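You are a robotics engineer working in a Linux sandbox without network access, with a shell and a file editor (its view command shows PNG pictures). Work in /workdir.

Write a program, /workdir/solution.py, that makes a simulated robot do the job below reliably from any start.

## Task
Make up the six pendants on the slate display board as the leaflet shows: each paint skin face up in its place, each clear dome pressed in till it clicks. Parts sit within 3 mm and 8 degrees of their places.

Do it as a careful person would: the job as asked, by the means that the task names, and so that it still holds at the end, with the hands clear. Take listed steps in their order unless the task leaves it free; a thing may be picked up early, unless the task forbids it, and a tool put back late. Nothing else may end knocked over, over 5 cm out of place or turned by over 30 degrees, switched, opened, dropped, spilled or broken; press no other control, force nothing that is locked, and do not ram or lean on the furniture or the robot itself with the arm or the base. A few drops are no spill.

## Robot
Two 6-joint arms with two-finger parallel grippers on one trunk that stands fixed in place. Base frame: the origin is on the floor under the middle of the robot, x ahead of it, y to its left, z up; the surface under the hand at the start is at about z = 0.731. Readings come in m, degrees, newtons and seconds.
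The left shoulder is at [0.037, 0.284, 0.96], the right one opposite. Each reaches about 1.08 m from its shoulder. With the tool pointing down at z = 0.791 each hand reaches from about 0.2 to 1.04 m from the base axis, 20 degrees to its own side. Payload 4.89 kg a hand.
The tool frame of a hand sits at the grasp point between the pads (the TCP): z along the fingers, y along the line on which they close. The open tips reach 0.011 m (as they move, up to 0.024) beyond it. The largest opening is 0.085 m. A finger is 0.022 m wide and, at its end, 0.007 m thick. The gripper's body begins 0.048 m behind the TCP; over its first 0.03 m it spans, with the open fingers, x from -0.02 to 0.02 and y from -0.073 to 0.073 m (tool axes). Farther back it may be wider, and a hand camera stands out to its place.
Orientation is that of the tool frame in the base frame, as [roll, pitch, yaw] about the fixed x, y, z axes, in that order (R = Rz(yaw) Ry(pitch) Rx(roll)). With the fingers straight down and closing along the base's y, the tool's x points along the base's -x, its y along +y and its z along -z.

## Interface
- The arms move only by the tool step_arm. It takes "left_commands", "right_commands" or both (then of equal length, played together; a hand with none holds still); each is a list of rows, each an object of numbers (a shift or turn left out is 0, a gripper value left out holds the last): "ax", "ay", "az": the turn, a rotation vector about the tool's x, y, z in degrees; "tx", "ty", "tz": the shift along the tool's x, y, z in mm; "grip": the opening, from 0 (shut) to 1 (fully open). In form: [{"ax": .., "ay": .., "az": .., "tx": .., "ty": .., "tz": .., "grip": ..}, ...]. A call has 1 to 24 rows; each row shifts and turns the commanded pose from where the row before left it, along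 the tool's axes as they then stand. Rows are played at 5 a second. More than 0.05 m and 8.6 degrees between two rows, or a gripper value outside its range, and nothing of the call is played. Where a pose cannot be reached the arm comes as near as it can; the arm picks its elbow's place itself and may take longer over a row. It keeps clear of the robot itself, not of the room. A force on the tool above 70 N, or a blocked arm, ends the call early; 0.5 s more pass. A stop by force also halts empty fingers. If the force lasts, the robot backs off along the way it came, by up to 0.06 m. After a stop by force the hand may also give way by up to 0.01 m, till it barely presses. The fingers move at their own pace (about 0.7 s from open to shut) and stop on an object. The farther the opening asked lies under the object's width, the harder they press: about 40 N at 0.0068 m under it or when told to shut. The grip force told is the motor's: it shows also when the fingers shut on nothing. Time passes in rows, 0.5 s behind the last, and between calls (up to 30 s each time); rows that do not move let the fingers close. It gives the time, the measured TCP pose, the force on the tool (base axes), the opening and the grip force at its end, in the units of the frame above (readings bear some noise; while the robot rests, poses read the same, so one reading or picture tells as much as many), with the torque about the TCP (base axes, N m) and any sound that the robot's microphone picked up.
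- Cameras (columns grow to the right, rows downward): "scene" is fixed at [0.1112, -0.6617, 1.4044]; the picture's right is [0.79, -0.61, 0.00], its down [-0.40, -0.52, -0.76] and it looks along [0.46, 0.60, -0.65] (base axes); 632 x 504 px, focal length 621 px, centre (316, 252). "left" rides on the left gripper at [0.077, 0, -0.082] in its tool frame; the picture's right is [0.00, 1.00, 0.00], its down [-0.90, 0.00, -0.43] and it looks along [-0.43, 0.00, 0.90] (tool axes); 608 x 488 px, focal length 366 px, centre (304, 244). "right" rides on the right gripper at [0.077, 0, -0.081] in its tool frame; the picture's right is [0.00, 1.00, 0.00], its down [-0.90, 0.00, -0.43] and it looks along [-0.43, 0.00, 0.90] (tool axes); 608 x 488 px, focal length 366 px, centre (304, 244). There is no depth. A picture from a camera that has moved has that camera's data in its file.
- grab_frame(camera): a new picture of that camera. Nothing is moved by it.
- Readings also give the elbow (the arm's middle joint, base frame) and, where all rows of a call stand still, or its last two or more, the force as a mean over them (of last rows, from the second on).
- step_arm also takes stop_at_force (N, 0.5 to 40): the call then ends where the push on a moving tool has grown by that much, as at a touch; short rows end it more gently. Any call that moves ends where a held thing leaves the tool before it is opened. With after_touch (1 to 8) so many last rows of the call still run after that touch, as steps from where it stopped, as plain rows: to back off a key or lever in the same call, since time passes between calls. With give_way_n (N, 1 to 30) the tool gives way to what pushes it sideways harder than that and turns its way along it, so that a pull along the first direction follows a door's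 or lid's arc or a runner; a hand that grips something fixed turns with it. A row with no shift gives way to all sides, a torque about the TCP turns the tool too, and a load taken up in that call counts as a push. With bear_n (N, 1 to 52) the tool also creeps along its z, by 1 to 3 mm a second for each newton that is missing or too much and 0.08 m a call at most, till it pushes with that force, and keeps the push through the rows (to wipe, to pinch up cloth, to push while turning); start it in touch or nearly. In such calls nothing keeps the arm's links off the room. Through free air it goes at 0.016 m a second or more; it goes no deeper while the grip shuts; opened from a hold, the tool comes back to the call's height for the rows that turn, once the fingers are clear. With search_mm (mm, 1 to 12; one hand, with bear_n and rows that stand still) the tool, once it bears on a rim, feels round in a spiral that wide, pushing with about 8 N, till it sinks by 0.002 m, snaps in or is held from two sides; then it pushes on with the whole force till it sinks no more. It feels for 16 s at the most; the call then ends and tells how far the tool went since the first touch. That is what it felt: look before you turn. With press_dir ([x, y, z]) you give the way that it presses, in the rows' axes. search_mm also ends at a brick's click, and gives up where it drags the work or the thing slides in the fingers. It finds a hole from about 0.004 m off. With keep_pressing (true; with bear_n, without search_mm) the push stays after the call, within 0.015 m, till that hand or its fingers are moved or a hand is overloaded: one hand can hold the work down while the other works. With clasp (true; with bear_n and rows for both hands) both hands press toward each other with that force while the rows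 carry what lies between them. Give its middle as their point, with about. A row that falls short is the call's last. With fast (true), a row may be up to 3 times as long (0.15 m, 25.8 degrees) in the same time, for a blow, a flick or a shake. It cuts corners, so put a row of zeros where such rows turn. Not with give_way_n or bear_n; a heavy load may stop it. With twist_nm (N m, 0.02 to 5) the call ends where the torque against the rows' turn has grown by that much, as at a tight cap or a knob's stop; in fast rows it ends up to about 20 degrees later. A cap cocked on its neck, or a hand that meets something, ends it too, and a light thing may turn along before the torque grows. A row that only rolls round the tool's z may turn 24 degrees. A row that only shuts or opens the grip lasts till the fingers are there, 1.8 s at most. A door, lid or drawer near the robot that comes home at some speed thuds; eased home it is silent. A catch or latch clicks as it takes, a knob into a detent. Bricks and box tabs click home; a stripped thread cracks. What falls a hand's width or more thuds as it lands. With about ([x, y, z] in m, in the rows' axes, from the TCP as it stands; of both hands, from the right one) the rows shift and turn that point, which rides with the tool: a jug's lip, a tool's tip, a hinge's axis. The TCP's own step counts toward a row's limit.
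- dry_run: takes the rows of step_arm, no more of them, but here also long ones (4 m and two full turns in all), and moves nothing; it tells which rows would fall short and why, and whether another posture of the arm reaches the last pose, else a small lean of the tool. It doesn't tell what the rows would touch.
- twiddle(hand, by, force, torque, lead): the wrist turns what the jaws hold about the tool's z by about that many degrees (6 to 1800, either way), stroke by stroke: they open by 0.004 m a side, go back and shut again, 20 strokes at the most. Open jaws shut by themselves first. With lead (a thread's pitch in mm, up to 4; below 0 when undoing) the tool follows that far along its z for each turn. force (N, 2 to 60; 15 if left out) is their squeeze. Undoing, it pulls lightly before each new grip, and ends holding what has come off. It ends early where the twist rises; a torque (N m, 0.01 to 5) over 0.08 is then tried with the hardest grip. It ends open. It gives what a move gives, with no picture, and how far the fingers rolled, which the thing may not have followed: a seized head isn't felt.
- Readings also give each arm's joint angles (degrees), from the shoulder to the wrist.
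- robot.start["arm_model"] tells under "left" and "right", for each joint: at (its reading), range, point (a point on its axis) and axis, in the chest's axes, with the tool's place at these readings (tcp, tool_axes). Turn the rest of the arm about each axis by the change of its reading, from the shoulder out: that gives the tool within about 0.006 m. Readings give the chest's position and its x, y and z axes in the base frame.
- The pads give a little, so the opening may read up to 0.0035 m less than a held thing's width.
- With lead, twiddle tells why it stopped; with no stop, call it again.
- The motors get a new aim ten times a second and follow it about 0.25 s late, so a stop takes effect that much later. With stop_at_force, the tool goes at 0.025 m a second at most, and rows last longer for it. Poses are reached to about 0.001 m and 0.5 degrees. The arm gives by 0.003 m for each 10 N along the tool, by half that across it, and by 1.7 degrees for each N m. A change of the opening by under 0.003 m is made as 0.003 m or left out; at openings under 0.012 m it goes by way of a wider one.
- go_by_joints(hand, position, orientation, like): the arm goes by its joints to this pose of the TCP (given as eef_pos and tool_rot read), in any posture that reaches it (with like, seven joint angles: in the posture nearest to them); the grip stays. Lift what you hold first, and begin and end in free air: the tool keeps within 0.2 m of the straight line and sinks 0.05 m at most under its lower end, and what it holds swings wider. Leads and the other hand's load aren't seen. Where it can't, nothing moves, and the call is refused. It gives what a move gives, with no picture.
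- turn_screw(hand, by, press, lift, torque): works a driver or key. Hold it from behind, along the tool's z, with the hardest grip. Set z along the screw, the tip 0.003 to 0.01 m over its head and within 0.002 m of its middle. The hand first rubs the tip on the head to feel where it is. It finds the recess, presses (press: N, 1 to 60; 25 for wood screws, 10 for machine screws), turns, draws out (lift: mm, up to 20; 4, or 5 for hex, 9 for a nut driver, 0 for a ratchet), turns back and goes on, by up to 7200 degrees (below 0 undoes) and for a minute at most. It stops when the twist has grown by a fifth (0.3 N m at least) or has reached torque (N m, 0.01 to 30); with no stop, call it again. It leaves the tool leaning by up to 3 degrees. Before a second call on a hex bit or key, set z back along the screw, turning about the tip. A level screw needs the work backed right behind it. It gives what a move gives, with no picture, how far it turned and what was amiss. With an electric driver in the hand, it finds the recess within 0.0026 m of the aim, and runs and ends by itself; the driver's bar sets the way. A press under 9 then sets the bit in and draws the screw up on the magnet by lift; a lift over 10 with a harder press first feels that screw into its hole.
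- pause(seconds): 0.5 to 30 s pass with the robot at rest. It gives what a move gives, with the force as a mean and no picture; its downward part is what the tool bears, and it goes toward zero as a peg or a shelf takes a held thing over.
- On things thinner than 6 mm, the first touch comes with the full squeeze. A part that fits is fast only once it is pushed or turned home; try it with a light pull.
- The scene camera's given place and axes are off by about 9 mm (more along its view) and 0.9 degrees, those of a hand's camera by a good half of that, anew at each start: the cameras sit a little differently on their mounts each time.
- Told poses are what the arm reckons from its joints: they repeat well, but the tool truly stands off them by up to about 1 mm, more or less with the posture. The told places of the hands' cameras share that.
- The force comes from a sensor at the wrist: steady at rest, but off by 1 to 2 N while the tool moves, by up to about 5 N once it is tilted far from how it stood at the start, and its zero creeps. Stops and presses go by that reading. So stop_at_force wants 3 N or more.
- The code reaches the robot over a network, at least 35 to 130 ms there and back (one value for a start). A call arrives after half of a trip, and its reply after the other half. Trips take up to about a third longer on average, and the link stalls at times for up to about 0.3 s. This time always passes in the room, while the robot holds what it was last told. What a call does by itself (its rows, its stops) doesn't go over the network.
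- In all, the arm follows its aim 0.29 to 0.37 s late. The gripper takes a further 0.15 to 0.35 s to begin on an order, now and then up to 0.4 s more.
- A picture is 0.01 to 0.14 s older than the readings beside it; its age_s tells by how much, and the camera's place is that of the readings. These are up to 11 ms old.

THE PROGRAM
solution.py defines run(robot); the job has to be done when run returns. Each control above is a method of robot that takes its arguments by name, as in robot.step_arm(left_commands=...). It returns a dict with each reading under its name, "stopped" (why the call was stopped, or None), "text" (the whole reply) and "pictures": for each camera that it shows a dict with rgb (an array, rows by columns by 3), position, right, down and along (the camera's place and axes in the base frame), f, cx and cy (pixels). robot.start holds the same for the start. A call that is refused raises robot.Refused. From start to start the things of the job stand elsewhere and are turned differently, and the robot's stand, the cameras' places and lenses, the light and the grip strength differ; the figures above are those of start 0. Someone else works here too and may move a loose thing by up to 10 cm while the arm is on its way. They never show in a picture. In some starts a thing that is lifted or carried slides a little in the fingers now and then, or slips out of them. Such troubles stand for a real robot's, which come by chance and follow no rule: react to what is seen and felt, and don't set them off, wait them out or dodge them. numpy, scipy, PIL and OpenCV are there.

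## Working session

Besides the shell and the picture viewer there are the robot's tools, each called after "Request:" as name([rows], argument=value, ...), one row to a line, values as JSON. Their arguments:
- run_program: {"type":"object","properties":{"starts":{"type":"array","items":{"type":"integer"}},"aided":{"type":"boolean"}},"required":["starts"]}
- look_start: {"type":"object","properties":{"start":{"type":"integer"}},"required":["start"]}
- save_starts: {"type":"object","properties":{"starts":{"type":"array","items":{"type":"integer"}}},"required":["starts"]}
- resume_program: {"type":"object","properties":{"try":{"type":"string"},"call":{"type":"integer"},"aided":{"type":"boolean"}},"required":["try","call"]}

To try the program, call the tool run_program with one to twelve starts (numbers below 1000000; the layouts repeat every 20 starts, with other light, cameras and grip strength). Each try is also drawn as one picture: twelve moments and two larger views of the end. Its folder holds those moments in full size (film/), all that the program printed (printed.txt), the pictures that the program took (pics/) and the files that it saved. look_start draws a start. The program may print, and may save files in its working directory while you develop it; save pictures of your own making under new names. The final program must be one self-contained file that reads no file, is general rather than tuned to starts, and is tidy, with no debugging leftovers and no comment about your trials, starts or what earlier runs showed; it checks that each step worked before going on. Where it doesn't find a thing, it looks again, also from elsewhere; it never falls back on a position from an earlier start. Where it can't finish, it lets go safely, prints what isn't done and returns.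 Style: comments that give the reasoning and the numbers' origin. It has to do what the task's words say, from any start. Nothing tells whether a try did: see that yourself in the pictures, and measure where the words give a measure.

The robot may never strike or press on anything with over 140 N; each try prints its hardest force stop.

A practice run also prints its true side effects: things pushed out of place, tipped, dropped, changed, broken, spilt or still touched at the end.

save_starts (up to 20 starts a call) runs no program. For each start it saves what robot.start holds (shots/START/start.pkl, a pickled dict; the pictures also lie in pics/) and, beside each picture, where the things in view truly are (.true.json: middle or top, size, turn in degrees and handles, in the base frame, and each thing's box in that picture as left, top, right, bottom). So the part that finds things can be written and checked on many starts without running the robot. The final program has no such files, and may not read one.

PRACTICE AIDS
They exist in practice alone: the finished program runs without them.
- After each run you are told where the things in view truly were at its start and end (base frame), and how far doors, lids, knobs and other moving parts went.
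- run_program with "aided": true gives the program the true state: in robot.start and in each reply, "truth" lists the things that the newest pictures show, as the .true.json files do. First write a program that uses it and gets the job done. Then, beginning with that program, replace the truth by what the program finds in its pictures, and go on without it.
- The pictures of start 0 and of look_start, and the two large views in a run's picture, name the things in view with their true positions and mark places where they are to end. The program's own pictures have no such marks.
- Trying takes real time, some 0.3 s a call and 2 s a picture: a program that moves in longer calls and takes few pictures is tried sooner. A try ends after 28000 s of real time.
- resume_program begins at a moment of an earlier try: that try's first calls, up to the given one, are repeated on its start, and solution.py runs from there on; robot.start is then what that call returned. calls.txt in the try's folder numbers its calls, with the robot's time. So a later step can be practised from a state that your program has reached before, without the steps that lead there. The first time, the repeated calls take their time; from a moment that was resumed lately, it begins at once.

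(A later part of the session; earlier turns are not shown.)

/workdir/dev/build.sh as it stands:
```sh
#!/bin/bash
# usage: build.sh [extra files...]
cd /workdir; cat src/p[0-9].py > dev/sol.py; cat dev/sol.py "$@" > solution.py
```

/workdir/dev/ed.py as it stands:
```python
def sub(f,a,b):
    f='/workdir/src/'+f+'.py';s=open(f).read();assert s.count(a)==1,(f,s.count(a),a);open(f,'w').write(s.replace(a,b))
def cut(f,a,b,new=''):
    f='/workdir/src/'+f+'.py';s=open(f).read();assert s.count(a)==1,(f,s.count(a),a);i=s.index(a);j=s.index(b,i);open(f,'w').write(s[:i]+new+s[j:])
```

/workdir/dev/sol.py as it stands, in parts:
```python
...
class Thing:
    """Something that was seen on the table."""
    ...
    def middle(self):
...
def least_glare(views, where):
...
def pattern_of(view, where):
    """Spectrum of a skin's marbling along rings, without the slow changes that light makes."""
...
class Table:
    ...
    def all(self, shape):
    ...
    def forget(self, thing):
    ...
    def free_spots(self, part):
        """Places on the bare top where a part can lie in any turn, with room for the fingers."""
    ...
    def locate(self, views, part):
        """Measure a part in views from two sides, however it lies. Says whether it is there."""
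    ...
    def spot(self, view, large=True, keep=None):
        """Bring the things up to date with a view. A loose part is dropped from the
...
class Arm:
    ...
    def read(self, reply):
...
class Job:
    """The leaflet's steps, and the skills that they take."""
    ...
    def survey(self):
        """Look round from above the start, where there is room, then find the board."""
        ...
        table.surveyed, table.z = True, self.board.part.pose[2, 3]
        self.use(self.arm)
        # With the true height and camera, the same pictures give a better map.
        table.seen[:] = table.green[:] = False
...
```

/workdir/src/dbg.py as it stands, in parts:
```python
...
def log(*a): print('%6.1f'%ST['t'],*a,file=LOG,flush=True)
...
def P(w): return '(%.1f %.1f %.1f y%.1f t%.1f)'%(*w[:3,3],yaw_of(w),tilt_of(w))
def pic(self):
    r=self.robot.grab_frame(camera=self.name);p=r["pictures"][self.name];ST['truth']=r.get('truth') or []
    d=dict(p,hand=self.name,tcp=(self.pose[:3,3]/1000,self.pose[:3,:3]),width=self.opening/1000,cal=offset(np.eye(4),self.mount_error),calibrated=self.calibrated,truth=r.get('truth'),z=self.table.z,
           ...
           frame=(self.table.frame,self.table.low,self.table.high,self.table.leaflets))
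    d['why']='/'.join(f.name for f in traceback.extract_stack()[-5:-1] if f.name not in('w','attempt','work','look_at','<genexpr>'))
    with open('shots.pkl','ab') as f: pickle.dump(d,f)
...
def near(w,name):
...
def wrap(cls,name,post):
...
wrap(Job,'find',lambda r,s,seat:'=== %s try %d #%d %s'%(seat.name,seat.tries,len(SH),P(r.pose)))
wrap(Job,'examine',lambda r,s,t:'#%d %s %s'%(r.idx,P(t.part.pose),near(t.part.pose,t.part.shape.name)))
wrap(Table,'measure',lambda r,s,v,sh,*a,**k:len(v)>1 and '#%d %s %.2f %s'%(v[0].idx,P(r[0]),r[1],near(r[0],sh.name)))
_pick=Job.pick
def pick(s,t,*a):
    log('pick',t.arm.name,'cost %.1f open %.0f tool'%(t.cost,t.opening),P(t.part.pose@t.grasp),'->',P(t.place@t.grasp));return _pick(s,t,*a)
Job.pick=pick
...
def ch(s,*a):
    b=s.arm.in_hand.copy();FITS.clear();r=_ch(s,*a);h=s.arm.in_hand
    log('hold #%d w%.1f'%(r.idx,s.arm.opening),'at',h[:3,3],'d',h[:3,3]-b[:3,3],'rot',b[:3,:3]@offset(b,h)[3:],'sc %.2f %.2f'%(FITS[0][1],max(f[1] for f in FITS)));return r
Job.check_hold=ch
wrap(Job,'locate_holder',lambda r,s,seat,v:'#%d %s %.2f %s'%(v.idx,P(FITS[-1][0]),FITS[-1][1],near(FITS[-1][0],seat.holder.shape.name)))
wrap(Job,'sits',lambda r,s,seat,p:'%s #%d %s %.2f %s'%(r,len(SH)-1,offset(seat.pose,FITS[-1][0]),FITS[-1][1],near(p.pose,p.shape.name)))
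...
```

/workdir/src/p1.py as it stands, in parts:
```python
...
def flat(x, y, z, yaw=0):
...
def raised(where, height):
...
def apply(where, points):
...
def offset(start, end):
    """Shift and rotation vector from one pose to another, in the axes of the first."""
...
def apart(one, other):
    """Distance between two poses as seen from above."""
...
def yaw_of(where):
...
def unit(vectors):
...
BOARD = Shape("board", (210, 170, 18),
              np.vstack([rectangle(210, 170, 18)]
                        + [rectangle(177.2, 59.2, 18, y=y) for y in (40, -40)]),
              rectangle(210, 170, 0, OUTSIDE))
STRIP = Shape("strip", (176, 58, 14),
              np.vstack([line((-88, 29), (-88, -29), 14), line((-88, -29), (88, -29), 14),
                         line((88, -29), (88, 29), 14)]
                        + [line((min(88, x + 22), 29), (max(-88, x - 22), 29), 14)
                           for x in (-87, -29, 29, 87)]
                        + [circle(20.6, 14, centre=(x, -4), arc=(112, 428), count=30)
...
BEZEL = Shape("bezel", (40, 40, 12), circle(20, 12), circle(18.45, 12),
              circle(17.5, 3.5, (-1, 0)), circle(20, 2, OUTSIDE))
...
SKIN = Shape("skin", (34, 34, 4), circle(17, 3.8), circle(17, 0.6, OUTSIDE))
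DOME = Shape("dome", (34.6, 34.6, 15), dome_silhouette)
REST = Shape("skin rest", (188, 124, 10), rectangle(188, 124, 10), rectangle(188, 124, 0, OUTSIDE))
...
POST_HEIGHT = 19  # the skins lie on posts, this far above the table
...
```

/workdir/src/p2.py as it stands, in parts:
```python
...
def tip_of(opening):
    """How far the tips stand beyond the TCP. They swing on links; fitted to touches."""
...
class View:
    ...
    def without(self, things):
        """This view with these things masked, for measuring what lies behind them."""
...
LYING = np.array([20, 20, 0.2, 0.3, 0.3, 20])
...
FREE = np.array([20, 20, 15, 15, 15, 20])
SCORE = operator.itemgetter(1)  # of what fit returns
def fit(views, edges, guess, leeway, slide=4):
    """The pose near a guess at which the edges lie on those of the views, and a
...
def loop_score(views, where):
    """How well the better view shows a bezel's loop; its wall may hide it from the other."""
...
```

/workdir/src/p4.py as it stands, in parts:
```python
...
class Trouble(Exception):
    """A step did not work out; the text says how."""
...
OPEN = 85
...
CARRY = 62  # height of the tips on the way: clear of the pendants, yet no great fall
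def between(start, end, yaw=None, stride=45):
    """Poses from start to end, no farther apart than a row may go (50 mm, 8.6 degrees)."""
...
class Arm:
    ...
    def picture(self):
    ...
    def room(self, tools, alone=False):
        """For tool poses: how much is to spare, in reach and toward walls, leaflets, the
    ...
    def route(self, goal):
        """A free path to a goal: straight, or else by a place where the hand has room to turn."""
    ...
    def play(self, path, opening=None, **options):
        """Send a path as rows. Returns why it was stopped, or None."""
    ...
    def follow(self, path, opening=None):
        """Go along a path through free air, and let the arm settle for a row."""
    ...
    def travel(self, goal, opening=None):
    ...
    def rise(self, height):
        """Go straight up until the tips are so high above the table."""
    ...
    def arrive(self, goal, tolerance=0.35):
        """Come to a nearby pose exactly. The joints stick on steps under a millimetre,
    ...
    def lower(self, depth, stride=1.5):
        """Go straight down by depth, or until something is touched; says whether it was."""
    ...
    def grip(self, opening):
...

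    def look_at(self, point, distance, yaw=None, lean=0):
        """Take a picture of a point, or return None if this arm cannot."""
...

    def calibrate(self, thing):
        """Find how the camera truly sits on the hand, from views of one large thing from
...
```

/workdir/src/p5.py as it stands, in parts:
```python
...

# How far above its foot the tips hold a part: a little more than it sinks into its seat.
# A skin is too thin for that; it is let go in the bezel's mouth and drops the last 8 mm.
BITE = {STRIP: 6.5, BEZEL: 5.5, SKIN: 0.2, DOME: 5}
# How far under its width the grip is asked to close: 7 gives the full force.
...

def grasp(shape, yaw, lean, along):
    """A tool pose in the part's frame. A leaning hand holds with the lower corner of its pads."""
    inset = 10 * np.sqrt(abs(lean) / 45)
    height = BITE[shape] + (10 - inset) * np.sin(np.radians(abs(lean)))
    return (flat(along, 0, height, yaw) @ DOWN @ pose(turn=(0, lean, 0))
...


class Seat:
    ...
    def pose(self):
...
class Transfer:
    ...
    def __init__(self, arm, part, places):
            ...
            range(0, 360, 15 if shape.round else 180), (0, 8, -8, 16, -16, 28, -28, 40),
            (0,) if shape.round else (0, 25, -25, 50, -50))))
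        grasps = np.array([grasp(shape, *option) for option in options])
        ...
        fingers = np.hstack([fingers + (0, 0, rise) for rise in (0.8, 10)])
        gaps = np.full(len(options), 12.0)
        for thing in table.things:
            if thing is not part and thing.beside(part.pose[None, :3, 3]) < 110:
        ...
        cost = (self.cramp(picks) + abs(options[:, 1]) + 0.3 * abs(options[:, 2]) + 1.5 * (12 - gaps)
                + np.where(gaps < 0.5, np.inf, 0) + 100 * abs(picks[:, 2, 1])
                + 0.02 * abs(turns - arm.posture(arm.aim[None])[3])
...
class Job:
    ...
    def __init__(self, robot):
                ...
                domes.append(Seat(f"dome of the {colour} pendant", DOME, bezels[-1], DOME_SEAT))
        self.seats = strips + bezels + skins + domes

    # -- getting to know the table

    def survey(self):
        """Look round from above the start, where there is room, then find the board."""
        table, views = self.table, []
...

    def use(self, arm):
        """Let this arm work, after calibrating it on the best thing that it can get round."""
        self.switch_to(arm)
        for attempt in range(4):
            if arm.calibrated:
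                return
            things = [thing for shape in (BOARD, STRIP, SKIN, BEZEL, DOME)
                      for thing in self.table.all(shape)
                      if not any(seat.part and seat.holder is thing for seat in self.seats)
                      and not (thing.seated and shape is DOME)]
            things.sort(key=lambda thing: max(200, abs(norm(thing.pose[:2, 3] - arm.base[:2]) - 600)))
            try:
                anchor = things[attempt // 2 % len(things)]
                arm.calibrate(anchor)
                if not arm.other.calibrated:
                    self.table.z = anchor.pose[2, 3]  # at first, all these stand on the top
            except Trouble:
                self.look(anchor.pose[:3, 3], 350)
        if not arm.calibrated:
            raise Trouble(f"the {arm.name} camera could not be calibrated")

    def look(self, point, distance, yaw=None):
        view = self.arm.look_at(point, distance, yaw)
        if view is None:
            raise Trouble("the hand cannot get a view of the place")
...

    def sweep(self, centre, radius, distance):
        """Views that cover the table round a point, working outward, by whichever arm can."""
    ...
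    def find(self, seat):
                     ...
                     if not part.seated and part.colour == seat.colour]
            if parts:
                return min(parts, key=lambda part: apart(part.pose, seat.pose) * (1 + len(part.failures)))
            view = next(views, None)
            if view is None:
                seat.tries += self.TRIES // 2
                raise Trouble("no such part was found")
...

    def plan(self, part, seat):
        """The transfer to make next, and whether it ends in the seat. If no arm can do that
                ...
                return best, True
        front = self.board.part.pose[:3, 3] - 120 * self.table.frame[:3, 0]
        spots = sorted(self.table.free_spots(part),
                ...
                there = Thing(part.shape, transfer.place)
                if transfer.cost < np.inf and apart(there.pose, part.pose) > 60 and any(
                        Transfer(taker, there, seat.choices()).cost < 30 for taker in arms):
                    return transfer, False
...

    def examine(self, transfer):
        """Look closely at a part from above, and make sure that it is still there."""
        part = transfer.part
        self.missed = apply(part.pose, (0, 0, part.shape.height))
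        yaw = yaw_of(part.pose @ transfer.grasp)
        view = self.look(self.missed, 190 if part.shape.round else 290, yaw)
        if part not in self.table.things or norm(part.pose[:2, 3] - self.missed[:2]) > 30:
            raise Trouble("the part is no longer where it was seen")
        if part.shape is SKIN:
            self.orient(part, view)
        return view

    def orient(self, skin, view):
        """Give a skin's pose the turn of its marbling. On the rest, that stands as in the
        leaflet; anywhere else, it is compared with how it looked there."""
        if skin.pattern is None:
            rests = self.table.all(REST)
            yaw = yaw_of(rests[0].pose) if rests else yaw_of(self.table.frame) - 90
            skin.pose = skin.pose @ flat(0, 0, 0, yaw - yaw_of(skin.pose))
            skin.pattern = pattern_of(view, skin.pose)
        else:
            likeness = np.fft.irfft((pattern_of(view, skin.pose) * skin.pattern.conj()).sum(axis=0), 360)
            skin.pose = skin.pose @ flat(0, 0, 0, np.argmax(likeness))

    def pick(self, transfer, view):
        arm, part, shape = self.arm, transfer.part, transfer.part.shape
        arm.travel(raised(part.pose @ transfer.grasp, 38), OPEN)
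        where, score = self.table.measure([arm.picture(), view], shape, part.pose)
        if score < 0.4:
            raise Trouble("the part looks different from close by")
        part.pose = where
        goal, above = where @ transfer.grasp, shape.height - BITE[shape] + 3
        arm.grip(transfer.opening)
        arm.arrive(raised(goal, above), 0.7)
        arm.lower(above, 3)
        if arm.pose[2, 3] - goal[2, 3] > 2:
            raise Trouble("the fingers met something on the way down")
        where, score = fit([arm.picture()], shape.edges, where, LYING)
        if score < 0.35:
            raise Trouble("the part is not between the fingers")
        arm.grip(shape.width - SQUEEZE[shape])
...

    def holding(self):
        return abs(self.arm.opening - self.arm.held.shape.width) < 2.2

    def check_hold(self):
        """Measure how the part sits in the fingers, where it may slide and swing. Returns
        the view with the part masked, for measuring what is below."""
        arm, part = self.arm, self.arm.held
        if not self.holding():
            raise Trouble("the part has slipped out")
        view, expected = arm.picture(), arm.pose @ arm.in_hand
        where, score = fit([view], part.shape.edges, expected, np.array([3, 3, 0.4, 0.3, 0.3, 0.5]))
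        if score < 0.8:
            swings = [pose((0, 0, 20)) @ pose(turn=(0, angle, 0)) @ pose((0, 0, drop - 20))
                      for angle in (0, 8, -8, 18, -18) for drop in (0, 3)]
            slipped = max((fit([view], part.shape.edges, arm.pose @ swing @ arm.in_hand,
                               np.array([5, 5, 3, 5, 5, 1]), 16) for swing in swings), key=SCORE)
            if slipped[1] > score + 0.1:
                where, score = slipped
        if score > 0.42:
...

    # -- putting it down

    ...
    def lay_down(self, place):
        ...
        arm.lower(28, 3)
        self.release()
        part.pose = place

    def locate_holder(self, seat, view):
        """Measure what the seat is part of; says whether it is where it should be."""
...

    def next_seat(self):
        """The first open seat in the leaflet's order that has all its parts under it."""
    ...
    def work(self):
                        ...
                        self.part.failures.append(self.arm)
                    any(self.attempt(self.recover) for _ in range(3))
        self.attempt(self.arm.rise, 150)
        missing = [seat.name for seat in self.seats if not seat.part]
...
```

```bash
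cd /workdir/dev && cat > e2.py <<'EOF'
from ed import *
cut('p4','''    def look_at(self, point, distance, yaw=None, lean=0):''','''    def calibrate(''','''    def look_from(self, goals):
        """A picture from the first of some poses to which there is a way, or None."""
        for goal in goals[:8]:
            path = self.route(goal)
            if path:
                self.follow(path + [goal], OPEN)
                return self.picture()
        return None

    def look_at(self, point, distance, yaw=None, lean=0):
        yaw = yaw_of(self.aim) if yaw is None else yaw
        return self.look_from(self.viewpoints(point, distance, yaw, lean))

    def look_twice(self, point, distance, angle, yaw=None):
        """Two pictures of a point, with about this angle between their lines of sight."""
        first = self.look_at(point, distance, yaw, 25)
        goals = self.viewpoints(point, distance, yaw_of(self.aim), 25 - angle)
        if first:
            likeness = unit((goals @ self.mount)[:, :3, 3] - point) @ unit(first.eye - point)
            goals = goals[np.argsort(np.maximum(likeness, np.cos(np.radians(angle - 5))), kind="stable")]
        second = first and self.look_from(goals)
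        if not second:
            raise Trouble("the hand cannot get a view of the place")
        return [first, second]

''')
sub('p5','''# How far above its foot the tips hold a part: a little more than it sinks into its seat.
# A skin is too thin for that; it is let go in the bezel's mouth and drops the last 8 mm.
BITE = {STRIP: 6.5, BEZEL: 5.5, SKIN: 0.2, DOME: 5}''','''# How far above its foot the tips hold a part: a little more than it sinks into its seat.
# Skin and dome have too low a side for that; they are let go in the bezel's mouth.
BITE = {STRIP: 6.5, BEZEL: 5.5, SKIN: 0.3, DOME: 3.2}''')
sub('p5','def grasp(shape, yaw, lean, along):','def grasp(shape, yaw, lean, along, higher):')
sub('p5','height = BITE[shape] + (10 - inset)','height = BITE[shape] + higher + (10 - inset)')
sub('p5','''(0,) if shape.round else (0, 25, -25, 50, -50))))''','''(0,) if shape.round else (0, 25, -25, 50, -50), (0,) if part.level else (0, 1.8))))''')
sub('p5','''        gaps = np.full(len(options), 12.0)
''','''        gaps = np.where(fingers[..., 2].min(axis=1) > table.z, 12.0, 0)
''')
sub('p5','''                + np.where(gaps < 0.5, np.inf, 0) + 100 * abs(picks[:, 2, 1])''','''                + np.where(gaps < 0.5, np.inf, 0) + 100 * abs(picks[:, 2, 1]) + 8 * options[:, 3]''')
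cut('p5','''    def use(self, arm):''','''    def sweep(''','''    def use(self, arm):
        """Let this arm work, after calibrating it on the best thing that it can get round."""
        self.switch_to(arm)
        for attempt in range(6):
            if arm.calibrated:
                return
            anchors = [thing for thing in self.table.things if thing.shape in (BOARD, STRIP, REST)
                       and not any(seat.part and seat.holder is thing for seat in self.seats)]
            anchors.sort(key=lambda thing: max(200, abs(norm(thing.pose[:2, 3] - arm.base[:2]) - 600)))
            anchor = anchors[attempt // 2 % len(anchors)]
            if not self.attempt(arm.calibrate, anchor):
                self.attempt(self.look, anchor.middle, 350)
            elif not arm.other.calibrated:
                self.table.z = anchor.pose[2, 3]  # at first, all these stand on the top
        if not arm.calibrated:
            raise Trouble(f"the {arm.name} camera could not be calibrated")

    def look(self, point, distance):
        view = self.arm.look_at(point, distance)
        if view is None:
            raise Trouble("the hand cannot get a view of the place")
        self.table.spot(view)

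''')
cut('p5','''            if parts:
                return min(parts''','''            view = next(views, None)''','''            if parts:
                # One that has fallen comes first, as it may be in the way.
                return min(parts, key=lambda part: (len(part.failures) // 3, part.level,
                                                    apart(part.pose, seat.pose)))
''')
cut('p5','''    def plan(self, part, seat):''','''        front = self.board''','''    def direct(self, part, seat):
        """The better arm's transfer of a part into a seat; changing arms costs a little."""
        return min((Transfer(arm, part, seat.choices()) for arm in (self.arm, self.arm.other)),
                   key=lambda transfer: (transfer.cost + 8 * (transfer.arm is not self.arm),
                                         norm(part.middle - transfer.arm.base)))

    def plan(self, part, seat):
        """The transfer to make next, and whether it ends in the seat. If no arm can do that
        in one grip, or the part lies askew, it first goes to a free spot."""
        arms, transfer = (self.arm, self.arm.other), self.direct(part, seat)
        if part.level and transfer.cost < 42:
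            return transfer, True
''')
sub('p5','''                if transfer.cost < np.inf and apart(there.pose, part.pose) > 60 and any(
                        Transfer(taker, there, seat.choices()).cost < 30 for taker in arms):''','''                if (transfer.cost < np.inf and apart(there.pose, part.pose) > 60
                        and self.direct(there, seat).cost < 30):''')
cut('p5','''    def examine(self, transfer):''','''    def holding(self):''','''    def examine(self, transfer):
        """Measure a part from two sides, and take note of what lies round it."""
        part, table = transfer.part, self.table
        self.missed = part.middle
        distance = part.spread + (170 if part.shape.round else 270)
        views = self.arm.look_twice(part.middle, distance, 40, yaw_of(part.pose @ transfer.grasp))
        if not table.locate(views, part):
            table.forget(part)
            self.look(self.missed, 330)
            raise Trouble("the part is no longer where it was seen")
        table.spot(views[0], large=not (part.shape.round and part.level), keep=part)
        if part.shape is SKIN:
            self.orient(part, least_glare(views, part.pose))

    def orient(self, skin, view):
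        """Give a skin's pose the turn of its marbling. On the rest, that stands as in the
        leaflet; anywhere else, it is compared with how it looked there."""
        rests = self.table.all(REST)
        posted = skin.level and abs(skin.pose[2, 3] - self.table.z - POST_HEIGHT) < 0.1
        if posted or skin.colour not in self.patterns:
            yaw = yaw_of(rests[0].pose) if rests else yaw_of(self.table.frame) - 90
            skin.pose = skin.pose @ flat(0, 0, 0, yaw - yaw_of(skin.pose))
            self.patterns[skin.colour] = pattern_of(view, skin.pose)
        else:
            likeness = (pattern_of(view, skin.pose) * self.patterns[skin.colour].conj()).sum(axis=0)
            skin.pose = skin.pose @ flat(0, 0, 0, np.argmax(np.fft.irfft(likeness, 360)))

    def pick(self, transfer):
        arm, part, shape = self.arm, transfer.part, transfer.part.shape
        goal = part.pose @ transfer.grasp
        above = apply(part.pose, shape.hull)[:, 2].max() - part.pose[2, 3] - BITE[shape] + 6
        arm.travel(raised(goal, above + 32), OPEN)
        arm.grip(transfer.opening)
        arm.arrive(raised(goal, above), 2)
        where, score = fit([arm.picture()], shape.edges, part.pose, LYING, 6)
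        if score < 0.4:
            raise Trouble("the part is not under the fingers")
        part.pose, goal = where, where @ transfer.grasp
        if apart(goal, arm.pose) > 0.8:
            arm.arrive(raised(goal, above), 0.7)
        arm.lower(above, 3)
        if arm.pose[2, 3] - goal[2, 3] > 2:
            raise Trouble("the fingers met something on the way down")
        arm.grip(shape.width - SQUEEZE[shape])
        arm.held, arm.in_hand = part, inv(arm.pose) @ where
        arm.in_hand[1, 3] = 0  # the pads have centred it
        where, score = fit([arm.picture()], shape.edges, arm.pose @ arm.in_hand,
                           np.array([2, 1, 0.1, 0.2, 0.2, 3]), 3)
        if score > 0.42:
            arm.in_hand = inv(arm.pose) @ where
        self.first_hold = arm.in_hand
        if not self.holding():
            raise Trouble("the fingers did not close on the part")
        arm.rise(CARRY)

''')
cut('p5','''    def check_hold(self):''','''    # -- putting it down''','''    def check_hold(self):
        """Measure how the part sits in the fingers, where its weight may have drawn it down.
        Returns the view with the part masked, for measuring what is below."""
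        arm, part, view = self.arm, self.arm.held, self.arm.picture()
        if not self.holding():
            raise Trouble("the part has slipped out")
        leeway = np.array([0.3, 0.3, 2, 1, 1, 0.5] if part.shape.round else [1, 0.5, 2, 1, 6, 0.5])
        where, score = max((fit([view], part.shape.edges, raised(arm.pose @ self.first_hold, -drop),
                                leeway, 0) for drop in (0, 1.5, 3, 4.5, 6)), key=SCORE)
        if score > 0.42:
            arm.in_hand = inv(arm.pose) @ where
        part.pose = arm.pose @ arm.in_hand
        return view.without([part])

''')
cut('p5','''    def locate_holder(self, seat, view):''','''    def next_seat(''','''    def locate_holder(self, seat, views):
        """Measure what the seat is part of; says whether it is where it should be."""
        holder = seat.holder
        edges, others = holder.shape.edges, []
        if holder.shape is BEZEL:
            edges = edges[edges[:, 2] == BEZEL.height]  # the rest is hidden by pocket and skin
        else:
            others = [other.part for other in self.seats if other.part and other.holder is holder]
        where, score = fit([view.without(others) for view in views], edges, holder.pose, LYING, 7)
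        if score > 0.5:
            yaw = seat.yaw if holder.shape is BEZEL else yaw_of(where)
            holder.pose = flat(*where[:2, 3], holder.pose[2, 3], yaw)
        return score > 0.5

    def insert(self, seat, choice):
        """Lower the held part into its seat and let go."""
        arm, shape = self.arm, seat.shape
        # From a little aside, the camera sees past a round part, or to the end of a recess.
        self.carry(seat.choices()[choice], -32 if shape.round else 45)
        if not self.locate_holder(seat, [self.check_hold()]):
            raise Trouble(f"the {seat.holder.shape.name} is not where it was")
        self.carry(seat.choices()[choice])

        def probe(shift):
            """Lower the part so far off the seat's middle; returns how deep it gets."""
            goal = seat.choices()[choice] @ inv(arm.in_hand) @ pose((*shift, 0))
            arm.arrive(raised(goal, seat.depth + 8))
            if not self.holding():
                raise Trouble("the part has slipped out")
            arm.lower(8 + min(seat.depth, BITE[shape]) + 1.5)
            sunk = seat.holder.top - (arm.pose @ arm.in_hand)[2, 3]
            if sunk < -5:
                raise Trouble("something lies on the seat")
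            return sunk

        # Seats have 0.6 mm of play or more, so probes 1 mm apart cannot all miss.
        depths = {}
        for shift in ((0, 0), (1, 0), (-1, 0), (0, 1), (0, -1), (2, 0), (-2, 0)):
            depths[shift] = probe(shift)
            # A part that has slid down unseen seems to stop short, but less so in its seat.
            if depths[shift] - min(0, *depths.values()) > 1.8 or shape is SKIN:
                break
        else:
            probe(max(depths, key=lambda shift: depths[shift] - 0.5 * norm(shift)))
        self.release()

    def sits(self, seat, part):
        """Look whether a part is in its seat, well within 3 mm and 8 degrees."""
        shape = seat.shape
        views = self.arm.look_twice(seat.pose[:3, 3], 190 if shape.round else 290, 25)
        hiding = [] if shape is SKIN else [Thing(shape, seat.pose)]
        self.locate_holder(seat, [view.without(hiding) for view in views])
        where, score = fit(views, shape.edges, seat.pose, FREE)
        error = offset(seat.pose, where)
        if (score < 0.5 or norm(error[:2]) > 1.6 or error[2] > 1.6 or norm(error[3:]) > 6
                or shape is BEZEL and loop_score(views, where) < 0.5):
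            return False
        part.pose = flat(*where[:2, 3], seat.pose[2, 3], yaw_of(where))
        return True

    def gather(self, seat):
        """Push a skin or dome that hangs on the rim into the mouth: the fingers close on
        the bezel's axis just above the rim, from two directions."""
        arm, narrow, wide = self.arm, seat.shape.width + 0.6, 62
        point = apply(seat.holder.pose, (0, 0, BEZEL.height + 0.8 + tip_of(narrow) - tip_of(wide)))
        for yaw in (seat.yaw + 45, seat.yaw - 45):
            arm.stand_over(point, (yaw, yaw + 180), wide)
            if not arm.lower(10, 2):
                arm.grip(narrow)
                arm.grip(narrow + 10)
            arm.rise(CARRY)

    def press(self, seat):
        """Press a dome home with the shut fingertips; says whether it clicked."""
        arm, home = self.arm, apply(seat.pose, (0, 0, DOME.height))
        arm.stand_over(home, yaw_of(arm.aim) + np.arange(0, 360, 30), 0)
        # In the mouth a dome stands 1.5 mm proud; on the rim it would be 4.7.
        if arm.lower(12) and arm.pose[2, 3] - tip_of(0) - home[2] < 3.2:
            for force in (14, 26, 38, 52):  # push fits take up to 45 N
                if force > 14 and "snap" in arm.heard:
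                    break
                arm.play([arm.aim] * 6, bear_n=force)
            # The arm has yielded by about 0.5 mm for each newton, which is taken back first.
            arm.play(between(arm.aim, raised(arm.aim, 36), stride=12) + [raised(arm.aim, 36)])
        arm.rise(CARRY)
        return "snap" in arm.heard

    def secure(self, seat, part):
        """See to it that a part which has come down on its seat sits in it; says whether it does."""
        for second in (False, True) if seat.holder.shape is BEZEL else (False,):
            if second:
                self.gather(seat)
            if self.press(seat) if seat.shape is DOME else self.sits(seat, part):
                seat.part, part.seated, self.arm.heard = part, True, ""
                return True
        return False

    # -- the loop

    def fill(self, seat):
        """One round for a seat: fetch a part and put it in, or at least nearer."""
        part = self.part = self.find(seat)
        transfer = self.direct(part, seat)
        for _ in range(3):
            self.use(transfer.arm)
            self.examine(transfer)
            if apart(part.pose, seat.pose) < 12 and self.secure(seat, part):
                return
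            transfer, final = self.plan(part, seat)
            if transfer.arm is self.arm:
                break
        self.use(transfer.arm)
        self.pick(transfer)
        if not final:
            self.lay_down(transfer.place)
            return
        self.insert(seat, transfer.choice)
        if not self.secure(seat, part):
            part.level = False
            raise Trouble("the part does not sit in its seat")

    def recover(self, seat):
        """After trouble, empty the hand safely and take a fresh look at the work."""
        arm, part = self.arm, self.arm.held
        if part and self.holding():
            arm.rise(CARRY)
            places = [flat(*spot, yaw_of(arm.pose @ arm.in_hand)) for spot in self.table.free_spots(part)]
            places = [place for place in places if arm.room([place @ inv(arm.in_hand)])[0] > 20]
            if places:
                self.lay_down(min(places, key=lambda place: apart(place, arm.pose)))
            else:
                arm.lower(CARRY, 3)
                self.release()
            self.look(self.board.part.middle, 350)
        elif part:
            # It has fallen, a moment before the hand came to a stop.
            self.release()
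            part.pose = flat(*part.pose[:2, 3], self.table.z + 10, yaw_of(part.pose))
            part.level, part.spread = False, 80
            if apart(part.pose, seat.pose) < 25:
                self.secure(seat, part)
        arm.rise(CARRY)

''')
sub('p5','''                    any(self.attempt(self.recover) for _ in range(3))
''','''                    any(self.attempt(self.recover, seat) for _ in range(3))
                for done in self.seats:  # what sits on the board goes along if that is pushed
                    if done.part and norm(done.part.pose[:3, 3] - done.pose[:3, 3]) > 3:
                        done.part.pose = done.pose
''')
sub('p5','''        self.seats = strips + bezels + skins + domes
''','''        self.seats = strips + bezels + skins + domes
        self.part = None  # the one being worked on
        self.first_hold = None  # its pose in the tool when the fingers closed
        self.missed = None  # where a part was last looked for
        self.patterns = {}  # each skin's marbling, the right way up
''')
sub('p5','''        self.release()
        part.pose = place
''','''        self.release()
        part.pose, part.level = place, True
''')
EOF
python e2.py && grep -h " read " ../runs/012*/log.txt | cut -c13-60 | sed 's/F\[.*//' | sort | uniq -c; grep -h calibrate ../runs/012*/log.txt ../runs/009*/log.txt| cut -c1-150
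```

```text
      1 None stopped in row 12 (left hand): the held thi
      1 None stopped in row 3 (left hand): the held thin
      1 None stopped in row 4 (left hand): the held thin
      3 None stopped in row 5 (left hand): the held thin
      1 None stopped in row 6 (left hand): the held thin
      1 None stopped in row 6 (right hand): the force on
     27 snap None 
 131.2 calibrate left [ 3.13  0.25 -6.89  0.27  0.06  0.13] on strip (352.5 113.9 733.5 y-104.1 t0.0) TRUE d(0.5 -0.1) foot733 y-104 t0
1086.7 calibrate right [-1.36 -6.28  8.88  0.17  0.29 -2.24] on skin (483.1 57.8 763.8 y-2.1 t1.2) TRUE d(1.1 -1.2) foot759 y-7 t0
  77.2 calibrate left [ 0.53  1.87 -7.45 -0.32  0.23 -0.26] on board (502.6 81.9 730.9 y97.6 t0.1) TRUE d(-0.4 -0.1) foot731 y98 t0
1583.8 calibrate right [-4.68 -0.5  -4.47  0.2   0.39  0.39] on skin (496.3 -246.2 749.7 y10.2 t3.9) TRUE d(-0.7 -0.2) foot750 y-95 t0
 170.6 PRINT #40 Trouble: the left camera could not be calibrated
 340.5 PRINT #80 Trouble: the left camera could not be calibrated
  78.6 calibrate left [ 7.22  4.16 -7.57 -0.11 -0.08 -0.37] on board (606.4 98.1 725.0 y98.0 t0.2) TRUE d(-0.6 0.1) foot725 y-82 t0
1294.6 calibrate right [-1.91 -5.75 23.32 -0.31 -1.06  2.06] on skin (555.9 149.1 754.8 y-107.6 t1.0) TRUE d(-1.1 1.1) foot751 y-83 t0
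 136.3 calibrate left [ 5.94  2.49  4.06 -0.27  0.25  1.09] on strip (562.7 544.7 734.0 y-70.1 t0.3) TRUE d(0.7 -0.3) foot734 y-69 t0
 594.8 calibrate right [-2.13  0.66  8.33  0.23 -0.44 -0.12] on skin (576.7 44.7 753.0 y-2.3 t0.4) TRUE d(0.7 -0.3) foot753 y-81 t0
  75.0 calibrate left [ 4.39  0.93  5.3   0.02 -0.01 -0.32] on board (567.7 -32.0 737.6 y57.3 t0.3) TRUE d(0.7 -1.0) foot736 y-123 t0
 521.8 calibrate right [-0.01  0.71 -3.01  0.15 -0.16  1.06] on skin (510.5 -334.4 755.4 y0.0 t0.5) TRUE d(0.5 0.6) foot755 y-99 t0
 107.4 calibrate left [ 3.94 -4.21  0.97 -0.26  0.2  -0.06] on board (701.6 234.2 742.0 y75.7 t0.2) TRUE d(0.6 -0.8) foot742 y-104 t0
2163.2 calibrate right [-1.24 -2.31  7.38  0.24  0.43  0.12] on skin (767.4 -60.0 760.7 y0.2 t0.6) TRUE d(0.4 0.0) foot761 y-87 t0
 100.5 calibrate left [ 8.64 -0.07 -1.94 -0.53 -0.14  0.25] on board (556.9 144.2 726.0 y98.3 t0.1) TRUE d(-0.1 0.2) foot725 y-81 t0
```

```bash
cd /workdir/dev && cat > e3.py <<'EOF'
from ed import *
sub('p5','''        self.use(self.arm)
        # With the true''','''        for arm in (self.arm.other, self.arm):  # now, while the board is bare
            self.attempt(self.use, arm)
        # With the true''')
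sub('dbg','''    r=self.robot.grab_frame(camera=self.name);''','''    r=self.robot.grab_frame(camera=self.name);self.read(r);''')
sub('dbg',"""'#%d %s %s'%(r.idx,P(t.part.pose),near(t.part.pose,t.part.shape.name)))""","""'#%d %s level %s %s'%(len(SH)-1,P(t.part.pose),t.part.level,near(t.part.pose,t.part.shape.name)))""")
cut('dbg',"wrap(Table,'measure'","_pick=Job.pick")
sub('dbg',""";return _pick(s,t,*a)""","""
    FITS.clear()
    try: return _pick(s,t,*a)
    finally: log('picked #%d'%(len(SH)-1),' '.join('%s %.2f'%(P(f[0]),f[1]) for f in FITS),FITS and near(FITS[-1][0],t.part.shape.name))""")
sub('dbg',"(v.idx,P(FITS[-1][0])","(v[0].idx,P(FITS[-1][0])")
sub('dbg',"'look_at','<genexpr>'","'look_at','look_from','<genexpr>'")
sub('dbg',"extract_stack()[-5:-1]","extract_stack()[-7:-1]")
EOF
python e3.py; cat > ../src/x_pairs.py <<'EOF'

def work(self):
    self.survey()
    for shape,n in ((STRIP,2),(BEZEL,3),(SKIN,3),(DOME,4)):
        for part in self.table.all(shape)[:n]:
            arm=min((self.arm,self.arm.other),key=lambda a:norm(part.middle-a.base)-100*(a is self.arm))
            def f():
                self.use(arm);arm.look_twice(part.middle,192 if shape.round else 292,40)
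                log('PAIR',shape.name,len(SH)-2,len(SH)-1,'%.1f %.1f %.1f'%(*part.middle[:2],yaw_of(part.pose)),part.colour)
                if shape is DOME and part is self.table.all(DOME)[0]:
                    y=yaw_of(arm.aim);i=len(SH)
                    for t,l,d in ((0,0,150),(0,40,150),(90,40,150),(90,12,150),(90,-30,170),(-90,25,150)): arm.look_at(part.middle,d,y+t,l)
                    log('MULTI',i,len(SH),'%.1f %.1f'%tuple(part.middle[:2]))
            self.attempt(f)
Job.work=work
EOF
./build.sh src/dbg.py src/x_pairs.py; python -c "import sol"; python -m pyflakes sol.py 2>/dev/null
```

```text
(no output)
```

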